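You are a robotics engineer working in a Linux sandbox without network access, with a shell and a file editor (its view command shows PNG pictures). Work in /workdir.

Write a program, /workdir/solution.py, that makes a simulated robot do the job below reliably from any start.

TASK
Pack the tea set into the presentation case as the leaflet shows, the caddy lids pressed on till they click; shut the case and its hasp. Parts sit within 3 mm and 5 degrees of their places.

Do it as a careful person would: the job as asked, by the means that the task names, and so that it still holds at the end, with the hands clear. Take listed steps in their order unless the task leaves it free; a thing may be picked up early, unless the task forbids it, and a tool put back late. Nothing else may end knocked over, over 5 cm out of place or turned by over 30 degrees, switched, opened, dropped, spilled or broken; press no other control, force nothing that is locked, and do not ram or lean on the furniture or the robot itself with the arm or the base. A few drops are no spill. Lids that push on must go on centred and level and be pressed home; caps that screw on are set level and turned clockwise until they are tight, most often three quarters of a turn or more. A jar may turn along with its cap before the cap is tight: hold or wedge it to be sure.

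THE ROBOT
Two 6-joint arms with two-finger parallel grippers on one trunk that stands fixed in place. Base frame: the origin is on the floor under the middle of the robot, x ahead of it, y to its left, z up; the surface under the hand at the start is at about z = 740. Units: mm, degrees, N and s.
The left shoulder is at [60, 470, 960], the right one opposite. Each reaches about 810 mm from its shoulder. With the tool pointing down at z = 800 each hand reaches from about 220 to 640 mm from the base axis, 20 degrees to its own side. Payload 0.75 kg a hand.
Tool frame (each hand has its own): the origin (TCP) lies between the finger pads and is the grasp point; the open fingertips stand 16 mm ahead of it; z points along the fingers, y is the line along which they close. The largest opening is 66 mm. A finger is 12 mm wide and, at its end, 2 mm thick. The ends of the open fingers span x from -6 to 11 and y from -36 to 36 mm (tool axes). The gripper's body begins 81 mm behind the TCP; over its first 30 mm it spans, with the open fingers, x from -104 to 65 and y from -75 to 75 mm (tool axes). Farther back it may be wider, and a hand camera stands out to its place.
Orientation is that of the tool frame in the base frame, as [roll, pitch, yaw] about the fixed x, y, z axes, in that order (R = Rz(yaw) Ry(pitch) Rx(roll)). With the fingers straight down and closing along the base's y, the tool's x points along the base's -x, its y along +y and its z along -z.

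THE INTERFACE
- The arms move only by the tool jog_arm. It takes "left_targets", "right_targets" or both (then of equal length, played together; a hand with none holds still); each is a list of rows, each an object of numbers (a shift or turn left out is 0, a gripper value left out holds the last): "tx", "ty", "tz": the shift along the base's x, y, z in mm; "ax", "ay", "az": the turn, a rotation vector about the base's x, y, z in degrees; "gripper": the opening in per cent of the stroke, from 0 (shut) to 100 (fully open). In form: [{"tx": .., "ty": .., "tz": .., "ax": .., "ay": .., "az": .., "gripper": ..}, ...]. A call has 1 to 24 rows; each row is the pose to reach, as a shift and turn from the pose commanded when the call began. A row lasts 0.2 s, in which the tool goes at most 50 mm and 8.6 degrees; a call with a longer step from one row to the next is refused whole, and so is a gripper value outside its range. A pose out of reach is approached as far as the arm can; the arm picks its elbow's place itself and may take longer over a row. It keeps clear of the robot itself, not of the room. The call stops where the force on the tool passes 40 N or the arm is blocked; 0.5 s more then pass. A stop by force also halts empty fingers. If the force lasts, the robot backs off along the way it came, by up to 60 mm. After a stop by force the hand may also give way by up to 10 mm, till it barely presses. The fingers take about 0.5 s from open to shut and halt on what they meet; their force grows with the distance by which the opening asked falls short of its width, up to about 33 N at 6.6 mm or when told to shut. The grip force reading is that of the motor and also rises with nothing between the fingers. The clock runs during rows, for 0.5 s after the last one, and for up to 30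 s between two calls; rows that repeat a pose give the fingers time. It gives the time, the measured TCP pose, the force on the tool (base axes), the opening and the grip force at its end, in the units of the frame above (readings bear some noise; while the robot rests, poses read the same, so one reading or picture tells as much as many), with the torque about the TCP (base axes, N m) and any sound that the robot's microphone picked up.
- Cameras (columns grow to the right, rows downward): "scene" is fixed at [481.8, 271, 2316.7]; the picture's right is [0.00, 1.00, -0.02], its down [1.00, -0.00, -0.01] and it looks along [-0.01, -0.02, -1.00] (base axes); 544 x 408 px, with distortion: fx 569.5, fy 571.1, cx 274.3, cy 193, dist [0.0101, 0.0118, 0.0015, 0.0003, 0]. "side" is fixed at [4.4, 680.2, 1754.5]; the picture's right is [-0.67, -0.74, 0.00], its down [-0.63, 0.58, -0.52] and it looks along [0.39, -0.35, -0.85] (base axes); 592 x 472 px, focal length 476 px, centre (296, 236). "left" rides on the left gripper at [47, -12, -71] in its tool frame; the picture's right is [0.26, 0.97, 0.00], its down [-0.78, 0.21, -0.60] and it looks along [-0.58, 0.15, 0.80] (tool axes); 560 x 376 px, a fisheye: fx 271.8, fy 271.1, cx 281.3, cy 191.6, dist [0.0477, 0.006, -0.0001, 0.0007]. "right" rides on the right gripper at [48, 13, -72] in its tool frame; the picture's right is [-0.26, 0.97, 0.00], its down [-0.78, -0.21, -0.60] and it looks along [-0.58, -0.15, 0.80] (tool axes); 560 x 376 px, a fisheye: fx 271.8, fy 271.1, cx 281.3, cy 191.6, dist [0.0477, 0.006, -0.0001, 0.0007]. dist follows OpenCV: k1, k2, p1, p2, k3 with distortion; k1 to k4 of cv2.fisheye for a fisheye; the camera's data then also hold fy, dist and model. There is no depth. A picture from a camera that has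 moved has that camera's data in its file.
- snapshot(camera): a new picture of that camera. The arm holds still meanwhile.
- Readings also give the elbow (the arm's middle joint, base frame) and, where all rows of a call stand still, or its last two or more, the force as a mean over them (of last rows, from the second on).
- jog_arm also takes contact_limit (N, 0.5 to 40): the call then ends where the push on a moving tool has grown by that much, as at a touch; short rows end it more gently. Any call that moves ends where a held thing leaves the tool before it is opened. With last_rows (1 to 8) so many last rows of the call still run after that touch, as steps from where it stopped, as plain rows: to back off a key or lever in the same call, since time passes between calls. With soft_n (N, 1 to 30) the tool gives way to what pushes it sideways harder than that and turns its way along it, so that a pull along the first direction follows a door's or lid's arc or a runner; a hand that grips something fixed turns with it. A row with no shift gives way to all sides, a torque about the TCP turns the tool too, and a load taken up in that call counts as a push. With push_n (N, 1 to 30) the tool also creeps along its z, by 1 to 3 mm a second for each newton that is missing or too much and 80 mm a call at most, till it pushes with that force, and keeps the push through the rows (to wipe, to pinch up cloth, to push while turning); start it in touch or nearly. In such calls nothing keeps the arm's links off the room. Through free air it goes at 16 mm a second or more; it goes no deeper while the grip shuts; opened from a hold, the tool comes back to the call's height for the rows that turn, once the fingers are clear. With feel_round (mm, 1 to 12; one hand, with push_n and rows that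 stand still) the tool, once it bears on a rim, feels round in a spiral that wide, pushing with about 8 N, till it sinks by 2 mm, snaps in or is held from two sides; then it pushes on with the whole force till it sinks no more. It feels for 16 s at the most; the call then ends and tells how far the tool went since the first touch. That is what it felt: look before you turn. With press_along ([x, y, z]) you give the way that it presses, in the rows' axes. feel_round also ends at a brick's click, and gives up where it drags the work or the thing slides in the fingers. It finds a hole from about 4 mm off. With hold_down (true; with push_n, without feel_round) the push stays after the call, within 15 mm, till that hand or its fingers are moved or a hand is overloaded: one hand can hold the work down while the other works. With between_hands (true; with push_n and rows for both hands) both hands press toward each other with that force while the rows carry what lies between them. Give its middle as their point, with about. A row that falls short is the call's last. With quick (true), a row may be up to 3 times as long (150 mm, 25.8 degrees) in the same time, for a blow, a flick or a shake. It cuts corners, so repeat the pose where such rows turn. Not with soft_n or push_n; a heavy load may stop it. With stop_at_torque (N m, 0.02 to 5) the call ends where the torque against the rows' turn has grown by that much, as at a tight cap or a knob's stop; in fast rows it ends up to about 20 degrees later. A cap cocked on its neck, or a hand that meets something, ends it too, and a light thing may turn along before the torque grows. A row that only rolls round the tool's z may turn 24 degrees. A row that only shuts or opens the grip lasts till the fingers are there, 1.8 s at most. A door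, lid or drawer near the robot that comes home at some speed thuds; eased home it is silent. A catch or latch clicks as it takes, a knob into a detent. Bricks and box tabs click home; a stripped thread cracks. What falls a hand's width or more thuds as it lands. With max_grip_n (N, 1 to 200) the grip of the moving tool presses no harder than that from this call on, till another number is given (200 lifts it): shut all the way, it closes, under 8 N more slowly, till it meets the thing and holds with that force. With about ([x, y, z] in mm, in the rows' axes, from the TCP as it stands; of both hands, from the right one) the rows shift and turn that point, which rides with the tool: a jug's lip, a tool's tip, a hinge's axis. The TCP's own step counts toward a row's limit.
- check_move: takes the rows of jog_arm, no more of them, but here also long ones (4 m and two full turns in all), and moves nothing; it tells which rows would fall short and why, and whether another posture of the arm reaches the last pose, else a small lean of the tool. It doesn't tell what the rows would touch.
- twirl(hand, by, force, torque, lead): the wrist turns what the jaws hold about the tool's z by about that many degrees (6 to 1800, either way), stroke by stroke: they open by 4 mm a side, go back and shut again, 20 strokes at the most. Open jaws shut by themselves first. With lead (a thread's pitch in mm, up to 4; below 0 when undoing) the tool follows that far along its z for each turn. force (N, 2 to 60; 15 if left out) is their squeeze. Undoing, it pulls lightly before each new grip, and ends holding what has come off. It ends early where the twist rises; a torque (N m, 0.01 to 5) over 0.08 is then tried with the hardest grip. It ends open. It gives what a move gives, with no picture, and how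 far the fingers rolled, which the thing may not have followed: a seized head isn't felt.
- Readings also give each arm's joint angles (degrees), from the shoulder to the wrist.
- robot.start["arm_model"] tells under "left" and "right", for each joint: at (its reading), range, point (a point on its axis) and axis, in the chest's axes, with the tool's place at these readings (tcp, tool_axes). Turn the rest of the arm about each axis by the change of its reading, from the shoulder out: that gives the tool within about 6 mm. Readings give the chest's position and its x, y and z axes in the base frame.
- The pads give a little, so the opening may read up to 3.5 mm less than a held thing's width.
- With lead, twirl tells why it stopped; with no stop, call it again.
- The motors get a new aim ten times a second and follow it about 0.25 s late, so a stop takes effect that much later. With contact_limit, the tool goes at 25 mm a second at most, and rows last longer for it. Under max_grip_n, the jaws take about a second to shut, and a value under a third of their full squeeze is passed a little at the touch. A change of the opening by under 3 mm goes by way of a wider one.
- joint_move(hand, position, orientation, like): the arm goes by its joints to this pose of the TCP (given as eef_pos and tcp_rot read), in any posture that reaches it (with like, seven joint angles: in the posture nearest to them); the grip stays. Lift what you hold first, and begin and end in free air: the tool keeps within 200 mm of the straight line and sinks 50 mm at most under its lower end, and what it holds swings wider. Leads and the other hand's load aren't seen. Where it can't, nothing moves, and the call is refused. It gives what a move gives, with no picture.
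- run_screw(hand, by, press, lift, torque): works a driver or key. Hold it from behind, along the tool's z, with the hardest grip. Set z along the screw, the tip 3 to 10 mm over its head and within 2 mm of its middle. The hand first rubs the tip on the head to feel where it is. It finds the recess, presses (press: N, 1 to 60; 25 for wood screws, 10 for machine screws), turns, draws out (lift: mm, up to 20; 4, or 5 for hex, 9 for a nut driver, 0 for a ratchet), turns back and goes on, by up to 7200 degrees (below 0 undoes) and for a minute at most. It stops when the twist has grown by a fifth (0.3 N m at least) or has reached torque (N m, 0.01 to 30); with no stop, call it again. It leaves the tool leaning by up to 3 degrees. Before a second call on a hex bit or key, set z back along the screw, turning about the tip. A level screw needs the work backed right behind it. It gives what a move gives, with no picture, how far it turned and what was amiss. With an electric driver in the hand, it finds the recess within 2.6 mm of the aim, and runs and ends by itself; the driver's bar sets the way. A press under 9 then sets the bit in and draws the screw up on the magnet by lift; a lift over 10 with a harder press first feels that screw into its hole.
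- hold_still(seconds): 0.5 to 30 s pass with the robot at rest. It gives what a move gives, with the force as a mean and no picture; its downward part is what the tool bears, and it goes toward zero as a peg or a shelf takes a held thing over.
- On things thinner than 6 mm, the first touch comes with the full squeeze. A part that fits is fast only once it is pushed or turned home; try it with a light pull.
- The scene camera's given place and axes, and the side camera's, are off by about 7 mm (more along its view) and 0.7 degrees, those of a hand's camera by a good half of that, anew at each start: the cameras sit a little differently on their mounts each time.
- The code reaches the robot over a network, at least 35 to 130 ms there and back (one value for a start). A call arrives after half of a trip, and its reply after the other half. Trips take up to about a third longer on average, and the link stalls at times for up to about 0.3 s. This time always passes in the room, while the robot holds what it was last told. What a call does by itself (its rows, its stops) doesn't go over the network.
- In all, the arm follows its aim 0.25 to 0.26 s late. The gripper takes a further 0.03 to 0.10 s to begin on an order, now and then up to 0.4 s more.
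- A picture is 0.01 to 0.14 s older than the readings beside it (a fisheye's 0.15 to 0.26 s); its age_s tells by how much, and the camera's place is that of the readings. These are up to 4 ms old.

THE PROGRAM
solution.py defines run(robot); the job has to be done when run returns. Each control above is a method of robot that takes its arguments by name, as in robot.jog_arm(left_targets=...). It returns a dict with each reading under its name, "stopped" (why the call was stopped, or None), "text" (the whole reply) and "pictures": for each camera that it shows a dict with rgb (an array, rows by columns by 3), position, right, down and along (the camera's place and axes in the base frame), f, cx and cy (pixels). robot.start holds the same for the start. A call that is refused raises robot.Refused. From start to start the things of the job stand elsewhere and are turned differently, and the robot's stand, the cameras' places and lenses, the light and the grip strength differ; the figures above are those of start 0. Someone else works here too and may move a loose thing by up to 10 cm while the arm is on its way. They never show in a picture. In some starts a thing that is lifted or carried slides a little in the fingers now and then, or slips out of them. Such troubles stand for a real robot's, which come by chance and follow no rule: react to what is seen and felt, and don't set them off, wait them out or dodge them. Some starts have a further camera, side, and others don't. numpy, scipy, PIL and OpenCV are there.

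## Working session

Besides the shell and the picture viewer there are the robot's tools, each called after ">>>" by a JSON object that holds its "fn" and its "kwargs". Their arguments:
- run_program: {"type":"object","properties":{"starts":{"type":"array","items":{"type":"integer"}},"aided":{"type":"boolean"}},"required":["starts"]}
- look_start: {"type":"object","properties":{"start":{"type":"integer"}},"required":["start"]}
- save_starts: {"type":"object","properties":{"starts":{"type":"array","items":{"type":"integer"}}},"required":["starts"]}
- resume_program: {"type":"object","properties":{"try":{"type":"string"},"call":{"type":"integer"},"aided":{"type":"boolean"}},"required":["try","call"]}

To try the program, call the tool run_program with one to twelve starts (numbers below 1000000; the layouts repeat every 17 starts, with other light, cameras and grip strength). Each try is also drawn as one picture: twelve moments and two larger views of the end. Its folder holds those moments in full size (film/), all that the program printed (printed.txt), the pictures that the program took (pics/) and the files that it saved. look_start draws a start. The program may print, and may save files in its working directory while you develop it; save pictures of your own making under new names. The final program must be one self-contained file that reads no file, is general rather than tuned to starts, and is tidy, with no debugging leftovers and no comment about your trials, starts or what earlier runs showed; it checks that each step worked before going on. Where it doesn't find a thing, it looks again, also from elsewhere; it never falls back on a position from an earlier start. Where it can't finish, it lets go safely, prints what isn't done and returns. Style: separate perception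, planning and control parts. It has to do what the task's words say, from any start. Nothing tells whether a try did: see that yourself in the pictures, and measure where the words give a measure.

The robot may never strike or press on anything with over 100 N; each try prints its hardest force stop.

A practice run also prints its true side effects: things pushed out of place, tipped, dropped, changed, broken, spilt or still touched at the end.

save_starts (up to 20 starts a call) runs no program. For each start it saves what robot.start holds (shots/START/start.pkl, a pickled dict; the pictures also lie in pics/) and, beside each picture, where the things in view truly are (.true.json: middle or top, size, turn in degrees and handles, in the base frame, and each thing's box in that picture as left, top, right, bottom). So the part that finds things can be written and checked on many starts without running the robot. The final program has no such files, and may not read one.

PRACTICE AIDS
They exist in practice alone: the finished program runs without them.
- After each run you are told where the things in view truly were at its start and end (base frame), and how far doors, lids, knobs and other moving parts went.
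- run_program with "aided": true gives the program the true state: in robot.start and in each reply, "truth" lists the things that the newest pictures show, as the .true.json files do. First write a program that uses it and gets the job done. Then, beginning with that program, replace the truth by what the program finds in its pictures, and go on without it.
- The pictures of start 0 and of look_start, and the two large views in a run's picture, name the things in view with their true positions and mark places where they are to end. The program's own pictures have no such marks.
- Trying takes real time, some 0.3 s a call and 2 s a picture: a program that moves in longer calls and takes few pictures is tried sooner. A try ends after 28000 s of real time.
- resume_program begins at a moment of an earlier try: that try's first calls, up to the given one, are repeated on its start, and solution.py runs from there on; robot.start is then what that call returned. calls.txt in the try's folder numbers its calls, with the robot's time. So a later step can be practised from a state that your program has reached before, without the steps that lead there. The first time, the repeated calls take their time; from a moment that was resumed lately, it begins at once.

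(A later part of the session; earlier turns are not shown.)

```bash
cd /workdir && cat src/o_handle.py
```

```text
# ======================================================================
# Control: taking parts and setting them down
# ======================================================================

GRIP_FORCE = 20.0
SEEN = 0.45


class Handler:
    """Carries parts, one leg at a time."""

    def __init__(self, rig):
        self.rig, self.world, self.eyes = rig, rig.world, rig.eyes

    def carry(self, part, leg):
        if self.take(part, leg):
            self.put(leg.arm, leg.target)

    def take(self, part, leg):
        """Picks the part up, unless a close look shows that the grasp has to be planned anew."""
        arm, shape = leg.arm, part.shape
        self.rig.travel(arm, backed_off(part.T @ leg.grasp, HOVER), opening(shape, OPEN_PLAY))
        view = self.eyes.look(arm)
        seen = see_again(self.world, view, part)
        dev_view('hover', view, seen, part)  #DEV
        if seen.merit < SEEN:
            raise Lost(part, 'is not where it was')
        if shape.round:
            seen.T = pose(seen.T[:3, 3], turn_onto(part.T[:3, 2], seen.T[:3, 2]) @ part.T[:3, :3])
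        change, part.T = difference(seen.T, part.T), seen.T
        if norm(change[:3]) > 7.0 or norm(change[3:]) > 9.0:
            return False
        ahead = apply(inverse(leg.grasp), shape.body)
        if not arm.reach_in(part.T @ leg.grasp, min(21.0 - ahead[np.abs(ahead[:, 0]) < 16.0, 2].min(), HOVER)):
            raise Lost(part, 'cannot be reached as it was seen')
        arm.set_gap(0.0, max_grip_n=GRIP_FORCE)
        say('   grip', arm.miss(part.T @ leg.grasp), 'gap', arm.gap, 'width', shape.width)  #DEV
        if not shape.width - 6.0 < arm.gap < shape.width + 3.0:
            raise Lost(part, 'is not between the fingers')
        hold = inverse(arm.pose) @ part.T
        hold[1, 3] -= apply(hold, UP * shape.grip[0])[1]
        sunk = max(float(self.world.ground(part.middle)) - part.T[2, 3], 0.0) if part.tilt < 35 else 0.0
        arm.carry(part, hold)
        arm.clicked = False
        arm.follow([shifted(arm.pose, UP * (24.0 + sunk))], CREEP, free=False)
        return True

    def put(self, arm, target):
        """Sets the arm's load down at the target; tells the world where it has come to rest."""
        part = arm.load
        for attempt in range(6):
            seat = self.line_up(arm, target, attempt)
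            if self.enter(arm, seat, target):
                break
            self.world.calibration.loosen('case', (2.0, 2.0, 0.7))
            arm.follow([shifted(seat, UP * (target.entry + 10.0))], CREEP, free=False)
        else:
            raise Trouble('the %s does not go into its place' % part.shape.name)
        stop = stop_height(arm, target)
        if part.shape in CADDY_LIDS and target.place:
            self.press_home(arm, seat)
        elif arm.height_over(seat) > stop + 1.5:
            arm.descend(seat, stop, stop + 2.0)
        self.let_go(arm, target, seat)

    def aim(self, arm, target):
        """The tool's pose with the load on the target, as a function that follows what further looks reveal."""
        part, world = arm.load, self.world
        target = world.target_at(target.place) if target.place else target
        risks, poses = LegPlanner(self.rig, part).place_risks(arm, target, inverse(arm.hold)[None])
        say('   put risk %.2f' % risks.min())  #DEV
        if not np.isfinite(risks.min()):
            raise Trouble('the %s cannot be set down as it is held' % part.shape.name)
        rest = poses[risks.argmin(), 0] @ arm.hold
        in_case = inverse(world.case) @ rest
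        return lambda: (world.case @ in_case if target.place else rest) @ inverse(arm.hold)

    def line_up(self, arm, target, attempt):
        """Brings the load just over the target; gives the tool's pose with the load seated."""
        part, seat = arm.load, self.aim(arm, target)
        if not attempt:
            self.rig.travel(arm, shifted(seat(), UP * (target.entry + 20.0)))
        for looks in range(5):
            before, hold = seat(), arm.hold
            view = self.eyes.look(arm)
            dev_view('held', view, part, Part(part.shape, arm.pose @ hold))  #DEV
            if target.place and 'case' in view.astray:
                raise Trouble('the case is not where it was')
            change = difference(seat(), before)
            if norm(change[3:]) > 7.0:
                seat = self.aim(arm, target)
                self.rig.travel(arm, shifted(seat(), UP * (target.entry + 20.0)))
            elif not target.place or (looks or attempt) and norm(change[:3]) < 2.5:
                break
            else:
                arm.follow([shifted(seat(), UP * (target.entry + 8.0))], CREEP, rest=2)
        return seat()

    def enter(self, arm, seat, target, style='tilt'):
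        """Takes the load past the rim of its place; tells whether it has gone in, as far as its height can tell."""
        foot, stop = arm.hold[:3, 3], stop_height(arm, target)
        path = way_in(self.rig, arm, seat, target, style)
        arm.follow(path[:1], CREEP, rest=2)
        arm.settle(path[0], 0.9 if target.place else 2.5, foot, 4)
        say('   above', arm.miss(path[0], foot), 'stop %.1f' % stop)  #DEV
        if not target.place:
            return True
        arm.follow(path[1:], (2.5, 2.5), free=False, rest=2)
        say('   entered', arm.miss(seat, foot), 'entry', target.entry, 'turn', difference(arm.pose, seat)[3:])  #DEV
        passed = max(target.entry - 4.0, stop + 1.5)
        if arm.height_over(seat) > passed:
            arm.descend(seat, max(target.entry - 9.0, stop - 0.5), 1000.0)
        return arm.height_over(seat) < passed

    def press_home(self, arm, seat):
        """Presses a caddy's lid down, harder and harder till it clicks."""
        inward = -bearing(arm.linkage.azimuth(seat[:3, 3]))
        for depth in (2.0, 9.0, 17.0, 26.0, 36.0):
            if not arm.clicked:
                arm.follow([shifted(seat, depth * (0.25 * inward - UP))], (5.0, 4.0), free=False, rest=3)
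                say('   pressed', depth, arm.miss(seat, arm.hold[:3, 3]), arm.force, arm.clicked)  #DEV
        arm.follow([arm.pose], CREEP, free=False, rest=2)
        say('   eased', arm.miss(seat, arm.hold[:3, 3]), arm.force)  #DEV
        self.world.calibration.loosen('case', (2.0, 2.0, 0.7))

    def let_go(self, arm, target, seat):
        """Opens the fingers, backs off, and sees how the part has come to rest."""
        part, place, world = arm.load, target.place, self.world
        T, gap = seat @ arm.hold, opening(part.shape, RELEASE_PLAY)
        for _ in range(3):
            arm.set_gap(gap)
            if arm.gap > gap - 3.5:
                break
            say('   wedged', arm.gap, arm.height_over(seat))  #DEV
            arm.set_gap(0.0)
            arm.follow([shifted(arm.pose, 3.0 * UP)], CREEP, free=False, rest=2)
        arm.carry(None, None)
        part.T, part.place = T if place else world.dropped(part.shape, T), place
        arm.back_off()
        if place:
            world.calibration.loosen('case', (0.7, 0.7, 0.25))
        view = self.eyes.look(arm)
        seen = see_packed(world, view, part, place) if place else see_again(world, view, part)
        dev_view('left', view, seen, part)  #DEV
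        if seen.merit < SEEN:
            part.place = None
            raise Lost(part, 'is not seen where it was set down')
        part.T = seen.T
        if place:
            world.judge(part)


class Hauler:
    """Slides the case round to face the robot."""

    def __init__(self, rig):
        self.rig, self.world, self.handler = rig, rig.world, Handler(rig)

    def is_done(self):
        return is_handy(self.world) and not stranded(self.rig, self.world.case)

    def step(self):
        """Moves a part out of the case's way, or the case away from such a part, or else pulls the case along its way."""
        way, blockers = way_round(self.world)
        blockers += [part for part in stranded(self.rig, self.world.case if is_handy(self.world) else way[-1])
                     if part not in blockers]
        say(' way', [(*T[:2, 3].round().tolist(), round(heading(T[:3, 0]))) for T in way[::4]], [p.shape.name for p in blockers])  #DEV

        def keep_out(points, radius):
            return np.min([case_clearance(way, points + UP * height).min(0) for height in (10.0, 55.0)], 0) < radius + 26.0

        if blockers:
            legs = {part: LegPlanner(self.rig, part).fetch(keep_out) for part in blockers}
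            part = min(blockers, key=lambda part: legs[part].risk if legs[part] else np.inf)
            way = way_aside(self.world, part)
            if legs[part] and (legs[part].risk < RISKY or len(way) < 2):
                return self.handler.carry(part, legs[part])
        self.pull(way)

    def pull(self, way):
        haul, world = plan_haul(self.rig, way), self.world
        arm = haul.arm
        say(' haul', arm.side, haul.width, haul.grasp[:2, 3], 'lean %.0f' % lean_of(haul.grasp), len(haul.way), '%.2f' % haul.merit)  #DEV
        self.rig.travel(arm, backed_off(world.case @ haul.grasp, HOVER), haul.width + OPEN_PLAY)
        if 'case' in self.rig.eyes.look(arm).astray or not arm.reach_in(world.case @ haul.grasp, 20.0):
            raise Trouble('the case is not where it was')
        arm.set_gap(0.0, max_grip_n=200.0)
        say('   grip', arm.miss(world.case @ haul.grasp), 'gap', arm.gap)  #DEV
        if abs(arm.gap - haul.width) > 6.0:
            raise Trouble('the case is not between the fingers')
        grasp, before = inverse(world.case) @ arm.pose, world.landmarks()
        goal = haul.way[-1] @ grasp
        arm.follow(haul.way @ grasp, (12.0, 3.0), free=False, rest=2)
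        say('   pulled', difference(arm.pose, goal), arm.gap)  #DEV
        lag = np.clip(difference(goal, arm.pose) * vec(1, 1, 0, 0, 0, 1), -12.0, 12.0)
        arm.follow([moved(goal, 1.6 * lag)], (6.0, 2.0), free=False, rest=2)
        say('   pulled', difference(arm.pose, goal), arm.gap)  #DEV
        arm.follow([arm.pose], free=False)
        world.calibration.set_landmark('case', arm.pose @ inverse(grasp))
        world.follow(before)
        case = world.case  #DEV
        arm.set_gap(haul.width + OPEN_PLAY)
        arm.back_off()
        self.rig.get_bearings()
        say('   case', world.case[:2, 3], heading(world.case[:3, 0]), 'slip', difference(world.case, case))  #DEV
```

```bash
cd /workdir && cat src/p_job.py src/m_control.py
```

```text
# ======================================================================
# The job
# ======================================================================

class Job:
    """Does the steps in their order, and recovers from what goes wrong in them."""

    def __init__(self, robot):
        self.rig = Rig(robot)
        self.world, self.handler = self.rig.world, Handler(self.rig)

    def work(self):
        world = self.world
        self.insist('finding the parts', lambda: world.parts, self.rig.take_stock)
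        hauler = Hauler(self.rig)
        self.insist('turning the case toward the robot', lambda: any(part.place for part in world.parts) or hauler.is_done(), hauler.step, 16)
        for place in PLACES:
            self.insist('packing the ' + place.name, lambda: world.packed(place), lambda: self.fill(place), 12)
        self.shut()

    def shut(self):
        world, closer = self.world, Closer(self.rig)
        self.insist('shutting the lid', lambda: not world.lid_angle, closer.lower_lid)
        self.insist('shutting the hasp', lambda: world.hasp_shut, closer.push_hasp)
        for arm in self.rig.arms:
            self.rig.park(arm)

    def insist(self, what, is_done, step, tries=4):
        trouble = None
        for _ in range(tries):
            try:
                if trouble:
                    self.recover(trouble)
                    trouble = None
                if is_done():
                    return
                checkpoint(self, what)  #DEV
                step()
            except Trouble as raised:
                trouble = raised
                print('%s: %s' % (what, trouble))
                say('!! trouble:', trouble)  #DEV
        if trouble or not is_done():
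            raise Trouble(what)

    def recover(self, trouble):
        """Frees the hands, and looks again at whatever may have moved."""
        rig = self.rig
        for arm in rig.arms:
            if isinstance(trouble, Lost) and arm.load is trouble.part:
                arm.carry(None, None)
            if not rig.is_parked(arm):
                if not arm.load:
                    arm.set_gap(min(arm.gap + 8.0, FULL_GAP))
                if arm.pose[2, 3] < TABLE_Z + 130.0:
                    arm.follow([shifted(arm.pose, 40.0 * UP) if arm.load else backed_off(arm.pose, 50.0)], CREEP, free=False)
        if isinstance(trouble, Lost):
            self.world.parts = [part for part in self.world.parts if part is not trouble.part]
            rig.take_stock()
            return
        rig.get_bearings()
        for arm in rig.arms:
            if arm.load:
                self.handler.put(arm, LegPlanner(rig, arm.load).way_down(arm))

    def fill(self, place):
        """Carries a part one leg toward the place."""
        target = self.world.target_at(place)
        parts = [part for part in self.world.parts if part.shape is place.shape and not part.place]
        if not parts:
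            return self.rig.take_stock()
        part, leg = plan_leg(self.rig, parts, target)
        say(' leg', place.name, leg.arm.side, 'risk %.2f' % leg.risk, 'lean %.0f' % lean_of(part.T @ leg.grasp), 'tilt %.0f' % part.tilt, 'final' if leg.target.place else leg.target.T[:3, 3])  #DEV
        self.handler.carry(part, leg)

# ======================================================================
# Control: moving a soft arm accurately
# ======================================================================

ROW_KEYS = ('tx', 'ty', 'tz', 'ax', 'ay', 'az')
CREEP = (10.0, 4.0)


class Drive:
    """A Kalman filter on how an arm trails its command: by gravity, by a dead band against its motion, and by a drift.

    The commanded pose itself is never read, so a shift of it and a turn about its own axes are estimated too.
    """
    OFFSET, SAG, BAND, DRIFT = (slice(i, i + 6) for i in range(0, 24, 6))
    NOISE, WANDER = vec(0.12, 0.1, 0.12, 0.14, 0.15, 0.2), vec(0.05, 0.14, 0.12, 0.1, 0.1, 0.08)

    def __init__(self, linkage, angles):
        self.linkage = linkage
        self.x = np.r_[np.zeros(6), 0, -0.8, -0.55, -0.4, -0.2, 0, 0.11, 0.68, 0.43, 0.09, 0.12, 0.18, np.zeros(6)]
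        self.P = np.diag(np.r_[np.zeros(6), 0, 0.12, 0.15, 0.6, 0.5, 0, 0.03, 0.08, 0.06, 0.04, 0.04, 0.05, self.WANDER] ** 2)
        self.command = None
        self.restart(angles)

    def restart(self, angles):
        """Guesses the command afresh from where the arm rests."""
        self.command = self.linkage.tool(angles + self.lag(angles, 0.0))
        self.P[self.OFFSET], self.P[:, self.OFFSET] = 0.0, 0.0
        self.P[self.OFFSET, self.OFFSET] = np.diag(vec(3.0, 3.0, 4.0, 0.8, 0.8, 0.4) ** 2)

    def terms(self, angles, lead):
        """The factors of the sags, the dead bands and the drifts in the joints' lags; lead is from -1 to 1."""
        loads = self.linkage.loads(angles)
        return loads, lead * (1 + vec(0, 0.8, 0.3, 0, 0, 0) * (np.abs(loads) - 1)), np.ones_like(loads)

    def lag(self, angles, lead):
        return sum(term * self.x[block] for term, block in zip(self.terms(angles, lead), (self.SAG, self.BAND, self.DRIFT)))

    def wander(self, travel):
        keep = 0.97 * math.exp(-travel / 40.0)
        self.x[self.DRIFT] *= keep
        self.P[self.DRIFT] *= keep
        self.P[:, self.DRIFT] *= keep
        self.P[self.DRIFT, self.DRIFT] += np.diag(self.WANDER ** 2 * (1 - keep ** 2))

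    def _offset(self, step):
        return pose(self.command[:3, 3] + step[:3], self.command[:3, :3] @ turn(step[3:]))

    def learn(self, angles, lead, slid):
        """Takes in where the joints that slid came to rest."""
        aims = self.linkage.solve(np.array([self._offset(step) for step in np.vstack([np.zeros(6), 0.01 * np.eye(6)])]))[0]
        H = np.hstack([(aims[0] - aims[1:]).T / 0.01] + [np.diag(term) for term in self.terms(angles, lead)])[slid]
        surprise = (aims[0] - angles - self.lag(angles, lead))[slid]
        S = H @ self.P @ H.T + np.diag(self.NOISE[slid] ** 2)
        S *= max(1.0, surprise @ np.linalg.solve(S, surprise) / 20.0)
        gain = self.P @ H.T @ np.linalg.inv(S)
        self.x += gain @ surprise
        self.P -= gain @ H @ self.P
        self.command = self._offset(self.x[self.OFFSET])
        self.x[self.OFFSET] = 0.0


class Arm:
    """Takes a tool to true poses."""

    def __init__(self, robot, side, calibration):
        self.robot, self.side, self.calibration = robot, side, calibration
        self.linkage = calibration.linkages[side]
        self.load, self.hold, self.clicked = None, None, False
        self.take(robot.start)
        self.drive = Drive(self.linkage, self.angles)

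    def take(self, reading):
        self.angles = self.linkage.solve(read_pose(reading, self.side))[0]
        self.gap = reading[self.side + '_finger_gap']
        self.force = np.array(reading[self.side + '_force'], float)
        self.calibration.travel(self.side, self.angles)
        self.carry(self.load, self.hold)

    def carry(self, part, hold):
        """From now on the part, if any, rides with the tool, at the pose hold in its frame."""
        self.load, self.hold = part, hold
        if part:
            part.T = self.pose @ hold

    def balls(self, gap=0.0):
        """The hand, with the fingers at least so wide, and its load, as balls in the tool's frame."""
        balls = hand_balls(max(self.gap, gap))
        if self.load:
            points = apply(self.hold, np.vstack(self.load.shape.hulls))
            balls = np.vstack([balls, np.c_[points, np.zeros(len(points))]])
        return balls

    @property
    def pose(self):
        return self.calibration.tool(self.side, self.angles)

    def send(self, commands, **options):
        """Plays commanded poses; gap sets the fingers' opening (mm) from the first row on."""
        gap = options.pop('gap', None)
        extra = {} if gap is None else {'gripper': float(np.clip(100.0 * gap / FULL_GAP, 0.0, 100.0))}
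        commands = [T for a, b in zip([self.drive.command] + commands, commands) for T in between(a, b, 48.0, 8.3)]
        for first in range(0, len(commands), 24):
            chunk, begin = commands[first:first + 24], self.angles
            rows = [dict(zip(ROW_KEYS, difference(T, self.drive.command).tolist()), **extra) for T in chunk]
            reply = self.robot.jog_arm(**{self.side + '_targets': rows}, **options)
            self.take(reply)
            self.clicked |= any(sound in (reply.get('heard') or '') for sound in ('snap', 'click'))
            self.drive.command = chunk[-1]
            self.drive.wander(norm(self.angles - begin))
            if reply['stopped'] or 'push_n' in options:
                self.drive.restart(self.angles)
                break
        if self.load and gap is None and self.gap < self.load.shape.width - 7.0:
            raise Lost(self.load, 'has slipped out of the fingers')
        return reply

    def follow(self, path, pace=(36.0, 7.0), free=True, rest=1, **options):
        """Moves through true poses. Only a free move, which touches nothing, tells how the joints trail."""
        path = [T for a, b in zip([self.pose] + list(path), path) for T in between(a, b, *pace)]
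        goals = self.calibration.angles_for(self.side, np.array(path))[0]
        begin, leads = self.angles, [np.zeros(6)]
        for step in np.diff(np.vstack([begin, goals]), axis=0):
            leads.append(np.clip(leads[-1] + 14.0 * step, -1.0, 1.0))
        aims = np.clip(goals + self.drive.lag(goals, np.array(leads[1:])), *(self.linkage.limits + [0.2, -0.2]).T)
        commands = list(self.linkage.tool(aims))
        reply = self.send(commands + commands[-1:] * rest, **options)
        slid = (np.abs(leads[-1]) > 0.95) & (np.abs(self.angles - begin) > 0.06)
        if free and not reply['stopped'] and slid.any():
            self.drive.learn(self.angles, leads[-1], slid)
        return reply

    def miss(self, T, point=(0.0, 0.0, 0.0)):
        """How far a point of the tool is from where it is with the tool at T."""
        return apply(self.pose, point) - apply(T, point)

    def height_over(self, seat):
        """How far the load's foot is above where it is with the tool at the seat."""
        return self.miss(seat, self.hold[:3, 3])[2]

    def settle(self, T, tolerance, point=(0.0, 0.0, 0.0), tries=4):
        """Corrects the pose till the point is within the tolerance, or twice that in height."""
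        for _ in range(tries):
            if norm(self.miss(T, point) * vec(1, 1, 0.5)) < tolerance:
                break
            self.follow([T], rest=2)
        return norm(self.miss(T, point) * vec(1, 1, 0.5))

    def reach_in(self, goal, clear):
        """Comes along the tool's axis to a pose, slowly over the last stretch; tells whether it got there."""
        near = backed_off(goal, clear)
        self.follow([near], rest=2)
        self.settle(near, 1.5)
        self.follow([goal], CREEP, rest=2)
        say('   reached', self.miss(goal))  #DEV
        return norm(self.miss(goal)) < 7.0 and self.settle(goal, 1.6, tries=2) < 3.5

    def descend(self, seat, height, enough):
        """Lowers the load toward a height over its seat, and once more if that is not enough."""
        aim = height
        for _ in range(2):
            self.follow([shifted(seat, UP * aim)], (4.0, 4.0) if self.height_over(seat) < aim + 14.0 else CREEP, free=False, rest=2)
            say('   lowered', self.miss(seat, self.hold[:3, 3]), 'aim %.1f' % aim)  #DEV
            if self.height_over(seat) < enough:
                break
            aim -= min(self.height_over(seat) - height, 3.5)

    def back_off(self, distance=HOVER):
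        self.follow([backed_off(self.pose, min(20.0, distance)), backed_off(self.pose, distance)], (20.0, 6.0), rest=2)

    def set_gap(self, gap, **options):
        return self.send([self.drive.command], gap=gap, **options)
```

```bash
cd /workdir && cat src/i_world.py src/j_eyes.py src/j_track.py
```

```text
# ======================================================================
# Perception: what stands where
# ======================================================================

class Solid:
    """An obstacle: a distance function in the frame T, and points that enclose it."""

    def __init__(self, T, distance, points):
        self.to_own, self.distance = inverse(T), distance
        points = apply(T, points)
        self.low, self.high = points.min(0), points.max(0)


def block(low, high, T=np.eye(4)):
    low, high = vec(*low), vec(*high)
    return Solid(T, lambda points: box_distance(points, low, high), box_points(low, high))


def leaning_board(corners):
    """The leaflet as an obstacle: it stands on the near side of its outline and leans back."""
    along = np.roll(corners, -1, 0) - corners
    normals = unit(np.cross(along, UP))
    normals *= np.sign(np.sum(normals * (corners - corners.mean(0)), 1))[:, None]
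    normals[:, 2] = 0.3 * np.maximum(-normals[:, 0], 0.0)
    offsets = np.sum(normals * corners, 1) + 10.0
    return Solid(pose(), lambda points: np.max(points @ normals.T - offsets, -1),
                 np.vstack([corners - 20.0, corners + vec(20, 20, 320)]))


class World:
    """The case, the boards, the leaflet and the parts, as far as they have been seen."""

    def __init__(self, calibration):
        self.calibration = calibration
        self.board_names, self.leaflet, self.parts, self.unknown = [], None, [], []
        self.lid_angle, self.lid_touched, self.hasp_shut = LID_OPEN, False, False
        self.middle = None

    @property
    def case(self):
        return self.calibration.landmark('case')

    @property
    def lid(self):
        return self.case @ lid_pose(self.lid_angle)

    @property
    def boards(self):
        return [self.calibration.landmark(name) for name in self.board_names]

    def landmarks(self):
        return {name: self.calibration.landmark(name) for name in ['case'] + self.board_names}

    def behind_case(self, eye, points, margin=0.0):
        """Whether the lid, or for points beside it the case's lower half, stands in the line of sight."""
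        return crosses_box(self.lid, LID_BOX, eye, points, margin) | (
            crosses_box(self.case, CASE_BOX, eye, points, margin) & ~self.over_case(points, 1.0))

    def landmark_outline(self, name, eye):
        """The edges of a landmark, in its own frame, that the case leaves in sight."""
        if name == 'case' and not self.lid_angle:
            return shut_case_outline(eye)
        edges = (case_outline if name == 'case' else board_outline)(eye)
        T = self.calibration.landmark(name)
        return edges[~self.behind_case(apply(T, eye), apply(T, edges.point), 2.5)]

    def survey_from_above(self, view):
        """Finds the case, the boards and the leaflet afresh in an overhead view."""
        yaws, lid_angles = np.arange(0, 360, 8), [LID_OPEN]
        if self.lid_touched:
            yaws, lid_angles = heading(self.case[:3, 0]) + np.arange(-32, 33, 8), [0.0, 45.0, 60.0, 75.0, 88.0, LID_OPEN]
        seen, boards = spot_case(view, yaws, lid_angles), spot_boards(view)
        if not seen or len(boards) < 2:
            return False
        case, self.lid_angle = seen
        before, self.board_names = self.landmarks() if self.board_names else {}, ['left board', 'right board']
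        for name, T in zip(['case'] + self.board_names, [case] + boards):
            self.calibration.set_landmark(name, T)
        self.follow(before)
        self.leaflet = spot_leaflet(view) if self.leaflet is None or not self.parts else self.leaflet
        self.middle = (boards[0][:3, 3] + boards[1][:3, 3]) / 2
        return True

    def in_work_area(self, points):
        offset = points - self.middle
        inside = (offset[..., 0] > -TABLE_NEAR - 3) & (offset[..., 0] < 400) & (offset[..., 1] > -595) & (offset[..., 1] < 575)
        if self.leaflet is not None:
            inside &= leaning_board(self.leaflet).distance(points) > 0
        return inside

    def over_case(self, points, margin=0.0):
        return np.all(np.abs(apply(inverse(self.case), points)[..., :2]) < CASE_HALF + margin, -1)

    def ground(self, points):
        """The height of what lies under the points: the table, a board or the case's insert."""
        height = np.full(np.shape(points)[:-1], TABLE_Z)
        for T in self.boards:
            height[np.all(np.abs(apply(inverse(T), points)[..., :2]) < BOARD_HALF, -1)] += BOARD_THICK
        return np.where(self.over_case(points), TABLE_Z + INSERT_TOP, height)

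    def dropped(self, shape, T):
        """The pose at which the shape, lowered straight, meets the ground."""
        points = apply(T, shape.body)
        return shifted(T, UP * np.max(self.ground(points) - points[:, 2]))

    def follow(self, before):
        """Parts go along with the landmark that bears them; before has the landmarks' earlier poses."""
        for name, T in before.items():
            change, half = self.calibration.landmark(name) @ inverse(T), CASE_HALF if name == 'case' else BOARD_HALF
            for part in self.parts:
                if np.all(np.abs(apply(inverse(T), part.middle)[:2]) < half):
                    part.T = change @ part.T

    def packed(self, place):
        return next((part for part in self.parts if part.place is place), None)

    def beneath(self, place):
        """The packed parts on which the one at this place stands."""
        return [self.packed(place.base)] + self.beneath(place.base) if place and place.base else []

    def target_at(self, place):
        """The target at a place; where the part stands on another, it goes halfway toward that one's middle."""
        T = self.case @ place.T
        if place.base:
            off = apply(self.packed(place.base).T, UP * place.base.shape.height) - T[:3, 3]
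            T = shifted(T, off * vec(1, 1, 0) * (1.0 if place.shape in CADDY_LIDS else 0.5))
        return Target(T, place)

    def judge(self, part):
        """Keeps a part as packed only if it sits at its place."""
        T, goal = part.T, self.case @ part.place.T
        off = part.middle - apply(goal, part.shape.middle)
        turned = 0.0 if part.shape.round else abs(wrap(2 * (heading(T[:3, 0]) - heading(goal[:3, 0])))) / 2
        say('   judged', off, 'tilt %.1f turned %.1f' % (part.tilt, turned))  #DEV
        if norm(off[:2]) > 3.6 or off[2] > 3.0 or max(part.tilt, turned) > 4.5:
            part.place = None
        else:
            part.T = pose([*(part.middle[:2]), goal[2, 3]], turn_z(heading(T[:3, 0])))

    def missing(self):
        """The shape of each part of the set that has not been found."""
        return [shape for shape, count in TEA_SET.items()
                for _ in range(count - sum(part.shape is shape for part in self.parts))]

    def case_hulls(self):
        return [apply(self.case, box_points(*CASE_BOX, 6)), apply(self.lid, box_points(*LID_BOX, 6))]

    def covers(self):
        """Convex things that may hide the landmarks."""
        return [hull for part in self.parts for hull in part.hulls()]

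    def case_solids(self, T=None):
        """The case's lower half and its lid, as it stands or at the pose T."""
        T = self.case if T is None else T
        return [Solid(T, case_distance, box_points(*CASE_BOX)),
                Solid(T @ lid_pose(self.lid_angle), lid_distance, np.vstack([box_points(*LID_BOX), box_points(*HASP_BOX)]))]

    def part_solids(self, but=()):
        return [Solid(part.T, part.shape.distance, np.vstack(part.shape.hulls)) for part in self.parts if part not in but] + [
            block(spot - vec(28, 28, 7), spot + vec(28, 28, 52)) for spot in self.unknown]

    def grounds(self, case=None):
        """What parts stand on: the table, the boards and the case's lower half."""
        return [block((self.middle[0] - TABLE_NEAR - 15, -1500, 0), (1500, 1500, TABLE_Z)), self.case_solids(case)[0]] + [
            Solid(T, board_distance, box_points(vec(*-BOARD_HALF, 0), vec(*BOARD_HALF, BOARD_THICK))) for T in self.boards]

    def furniture(self):
        """The robot's stand, the wall shelf and the linen at the table's right end, and the leaflet."""
        x, y = self.middle[:2]
        solids = [block((-300, -700, 0), (176, 700, 872)), block((x - 305, -1500, 1240), (1500, y - 690, 2000)),
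                  block((x - 200, -1500, 0), (1500, y - 600, TABLE_Z + 35))]
        return solids + ([] if self.leaflet is None else [leaning_board(self.leaflet)])

    def obstacles(self, but=()):
        return self.furniture() + self.case_solids()[1:] + self.part_solids(but)

    def solids(self, but=()):
        return self.grounds() + self.obstacles(but)

    def hidden_at(self, view, point, but=()):
        """The pixels in which something may hide a part at the point."""
        mask = np.zeros_like(view.hidden)
        case, lid = self.case_hulls()
        if not self.over_case(point, 10.0):
            ahead = point + np.linspace(0, 1, 40)[:, None] * (view.eye - point)
            for solid, hull in zip(self.case_solids(), (case, lid)):
                if solid.distance(apply(solid.to_own, ahead)).min() < 30.0 and self.behind(view, point, solid):
                    paint_hull(mask, view, hull)
        sight = unit(point - view.eye)
        for part in self.parts:
            offset = part.middle - point
            if part not in but and offset @ sight < -5.0 and norm(np.cross(offset, sight)) < 100.0:
                for hull in part.hulls():
                    paint_hull(mask, view, hull)
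        return grown(mask, 2) | view.hidden

    @staticmethod
    def behind(view, point, solid):
        """Whether the way from the point to the camera leads toward the solid."""
        here, nearer = solid.distance(apply(solid.to_own, [point, point + 20.0 * unit(view.eye - point)]))
        return nearer < here + 3.0


class Eyes:
    """Takes pictures, and places their cameras by the edges of the case and the boards."""

    def __init__(self, robot, world):
        self.robot, self.world, self.calibration = robot, world, world.calibration
        pictures = robot.start['pictures']
        self.gains = {camera: white_balance(pictures[camera]) for camera in ('scene',) + SIDES}
        self.blank = {side: self._seat(side, pictures[side], robot.start[side + '_finger_gap']) for side in SIDES}

    def _seat(self, side, picture, gap):
        """Finds the camera's place on the hand; gives a view that knows how far each pixel is from being hidden."""
        calibration = self.calibration
        view = View(picture, calibration.mount(side))
        calibration.seat_camera(side, camera_seat(view, gap))
        calibration.observe(view, lambda x: calibration.mount(side, x),
                            [(lambda eye: finger_outline(gap), lambda x: small_poses(0 * x[..., :6]), view.hidden)], (2, 2))
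        free = np.pad(1 - (view.hidden | finger_mask(view, pose(), FULL_GAP)), 1)
        view.inset = cv2.distanceTransform(free, cv2.DIST_L2, 3)[1:-1, 1:-1]
        return view

    def _place(self, name):
        return lambda x: self.calibration.landmark(name, x)

    def _shapes(self, names, hidden):
        return [(lambda eye, name=name: self.world.landmark_outline(name, eye), self._place(name), hidden)
                for name in names]

    def _covered(self, view, margin):
        covered = np.zeros_like(view.hidden)
        for points in self.world.covers():
            paint_hull(covered, view, points)
        return grown(covered, margin) | view.hidden

    def overhead(self, picture=None):
        picture = picture or self.robot.snapshot(camera='scene')['pictures']['scene']
        return View(picture, self.calibration.mount('scene'), self.gains['scene'])

    def find_landmarks(self):
        """Finds the case and the boards afresh from above; gives the view."""
        view = self.overhead()
        if not self.world.survey_from_above(view):
            raise Trouble('the case or a board is not in sight')
        before = self.world.landmarks()
        self.calibration.observe(view, lambda x: self.calibration.mount('scene', x),
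                                 self._shapes(before, self._covered(view, 1)), (4, 3, 2, 2))
        self.world.follow(before)
        return view

    def look(self, arm):
        """A view from the arm's camera; it also tells how the part in the hand sits there."""
        calibration, side = self.calibration, arm.side
        picture = self.robot.snapshot(camera=side)['pictures'][side]
        arm.angles = arm.linkage.solve(camera_pose(picture) @ inverse(calibration.base[side]))[0]
        view = View(picture, arm.pose @ calibration.mount(side), self.gains[side])
        view.side, view.angles = side, arm.angles
        view.hidden |= finger_mask(view, arm.pose, arm.gap)
        gilded = np.zeros_like(view.hidden)
        paint_hull(gilded, view, self.world.case_hulls()[0])
        view.labels[(gilded > 0) & (view.labels == BOARD)] = GREY
        if arm.load:
            seen = see_in_hand(view, arm.pose, arm.load.shape, arm.hold)
            arm.load.merit = seen.merit
            arm.carry(arm.load, inverse(arm.pose) @ seen.T)
        before = self.world.landmarks()
        self.locate(view)
        if view.astray:
            for name in view.astray:
                calibration.loosen(name, (6.0, 6.0, 2.0))
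            self.locate(view)
        self.world.follow(before)
        arm.carry(arm.load, arm.hold)
        return view

    def locate(self, view):
        """Places a hand's view by the landmarks and learns from it, unless they are not where they should be.

        Afterwards view.astray names the landmarks that were not, and view.anchor is the case's pose.
        """
        calibration, world = self.calibration, self.world

        def camera(x):
            return calibration.tool(view.side, view.angles, x) @ calibration.mount(view.side, x)

        view.place(camera(calibration.x))
        covered = self._covered(view, 4)
        names, doubt = [], 0.0
        for name, T in world.landmarks().items():
            points = apply(T, world.landmark_outline(name, apply(inverse(T), view.eye)).point)
            points = points[sample(covered, view.project(points), 1, cv2.INTER_NEAREST) == 0]
            if len(points) >= 6:
                names.append(name)
                doubt = max(doubt, calibration.doubt(view, camera, self._place(name), points[::4]))
        guesses = [None] if names else []
        if doubt > 12.0:
            guesses += [calibration.explain_turn(camera, view.T[:3, :3] @ rotvec) for rotvec in rough_turns(view, world)]
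        reaches = [reach for reach in (20, 14, 10, 7) if reach < 3 * doubt] + [5, 3, 2, 2]
        before, fits = calibration.state(), []
        for guess in guesses:
            counts = calibration.observe(view, camera, self._shapes(names, covered), reaches, guess)
            fits.append((np.sum(counts, 0) @ vec(1.0, -0.62), dict(zip(names, counts)), calibration.state()))
            calibration.restore(before)
            if np.sum(counts, 0) @ vec(1.0, -0.85) > 0.0 and fits[-1][0] > 25.0:
                break
        merit, view.support, after = max(fits, key=lambda fit: fit[0], default=(0.0, {}, before))
        view.astray = [name for name, (agreeing, visible) in view.support.items()
                       if agreeing < (0.6 if name == 'case' else 0.5) * visible - 8]
        if not view.astray and (doubt < 20.0 or merit > 12.0):
            calibration.restore(after)
        view.place(camera(calibration.x))
        view.anchor = world.case
        height, width = view.hidden.shape
        ground = view.on_level(np.mgrid[1.5:width:4, 1.5:height:4].T, TABLE_Z)
        view.cluttered = grown(cv2.resize(np.uint8(~world.in_work_area(ground)), (width, height)), 3)

    def relocate(self, view):
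        """Places an earlier view anew, by what has been learnt since."""
        before = self.calibration.state()
        self.calibration.forget_slack(view.side, 0.0)
        self.locate(view)
        self.calibration.restore(before)
        view.place(self.world.case @ inverse(view.anchor) @ view.T)


# ======================================================================
# Perception: a known part in one close view
# ======================================================================

def disc(reach, step):
    """Level shifts up to the reach."""
    axis = np.arange(-(reach // step), reach // step + 1) * step
    shifts = np.stack(np.meshgrid(axis, axis, [0.0]), -1).reshape(-1, 3)
    return shifts[np.linalg.norm(shifts, axis=1) <= reach]


class Sunk:
    """A shape as it shows when it stands so deep in something."""

    def __init__(self, shape, depth):
        self.shape, self.depth, self.middle, self.core = shape, depth, shape.middle, self

    def outline(self, eye):
        edges = self.shape.outline(eye)
        return edges[edges.point[:, 2] > self.depth]


def see_again(world, view, part, reach=14.0):
    """The part as the view shows it, within reach of where it was and resting as it did."""
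    shape, shifts = part.shape, disc(reach, 1.5)
    sights = [(view, world.hidden_at(view, part.middle, [part]))]
    turns = [0.0] if shape is not SCOOP and abs(part.T[2, 2]) > 0.9 else [0.0, -9.0, 9.0]
    prior = spread(8, 8, 0.7, 0.02, 0.02, 10) if abs(part.T[2, 2]) > 0.9999 else LYING_TILTED
    starts = []
    for angle in turns:
        T = turned_about(part.T, part.middle, turn_z(angle))
        starts.append((shifted(T, shifts[contrast(shape.core, T, sights, shifts).argmax()]), prior))
    return best_rest(shape, starts, sights)


def see_packed(world, view, part, place):
    """The part as the view shows it at its place, or caught on the way there."""
    sights = [(view, world.hidden_at(view, apply(part.T, UP * part.shape.height), [part] + world.beneath(place)))]
    shifts, best = disc(6.0, 1.5), Part(part.shape, part.T)
    for lift in np.linspace(0.0, place.entry, 2 + int(place.entry / 9.0)):
        shape, T = Sunk(part.shape, place.sunk + 1.0 - lift if place.sunk else -1.0), shifted(part.T, UP * lift)
        T = shifted(T, shifts[contrast(shape, T, sights, shifts).argmax()] * (lift > 0))
        seen = best_rest(shape, [(T, spread(4, 4, 3, 5, 5, 6))], sights)
        if seen.merit > best.merit + 0.04:
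            best = Part(part.shape, seen.T, seen.merit)
    return best


def see_in_hand(view, tool, shape, hold):
    """The part as the view shows it between the fingers; hold is the pose that it should have in the tool's frame."""
    T, sights = tool @ hold, [(view, view.hidden)]
    pad = apply(T, UP * shape.grip[0])
    at_pad = np.kron(np.eye(2), tool[:3, :3].T)
    at_pad[:3, 3:] = tool[:3, :3].T @ np.radians(np.cross(np.eye(3), pad - T[:3, 3])).T
    prior = at_pad.T @ spread(2, 0.6, 2, 2, 5, 3) @ at_pad
    best = Part(shape, T, 0.4)
    for shift in (0.0, 2.0, -2.0):
        fit = refine(shape.outline, sights, shifted(T, shift * T[:3, 2]), prior, (6, 4, 3, 2), T)
        if fit.support > best.merit + 0.02 * abs(shift):
            best = Part(shape, fit.T, fit.support)
    shifts, least = disc(9.0, 1.5)[:, [0, 2, 1]] @ tool[:3, :3].T, best.merit + 0.15
    for angle in sorted(range(-84, 85, 12), key=abs):
        if best.merit > SURE:
            break
        start = turned_about(T, pad, turn(angle * tool[:3, 1]))
        start = shifted(start, shifts[contrast(shape, start, sights, shifts).argmax()])
        fit = refine(shape.outline, sights, start, prior, (9, 6, 4, 3, 2))
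        if fit.support > max(best.merit, least):
            best = Part(shape, fit.T, fit.support)
    return best


def see_hasp(world, view):
    """The hasp's angle as the view shows it, and its shift from where it should be; or None."""
    brass = np.uint8((view.image @ np.float32(YELLOWER) > 0.2 * view.image[..., 1] + 2.0) & (view.hidden == 0))
    contours = cv2.findContours(brass, cv2.RETR_EXTERNAL, cv2.CHAIN_APPROX_SIMPLE)[0]
    patches = [np.float32(cv2.convexHull(contour)[:, 0]) for contour in contours if cv2.contourArea(contour) > 300]
    best = (0.5, None)
    for angle in range(-40, 91, 2):
        corners = apply(world.case @ hasp_pose(world.lid_angle, angle), HASP_PLATE)
        plate, middle = np.float32(view.project(corners)), corners.mean(0)
        for patch in patches:
            here, there = centroid(plate), centroid(patch)
            shift = (view.rays(there) - view.rays(here)) * norm(middle - view.eye)
            common = cv2.intersectConvexConvex(plate + np.float32(there - here), patch)[0]
            merit = common / (cv2.contourArea(plate) + cv2.contourArea(patch) - common) - 0.02 * norm(shift)
            if merit > best[0]:
                best = (merit, (angle, shift))
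    say('   hasp', best)  #DEV
    return best[1]


def centroid(polygon):
    moments = cv2.moments(polygon)
    return vec(moments['m10'], moments['m01']) / (moments['m00'] + 1e-9)
```

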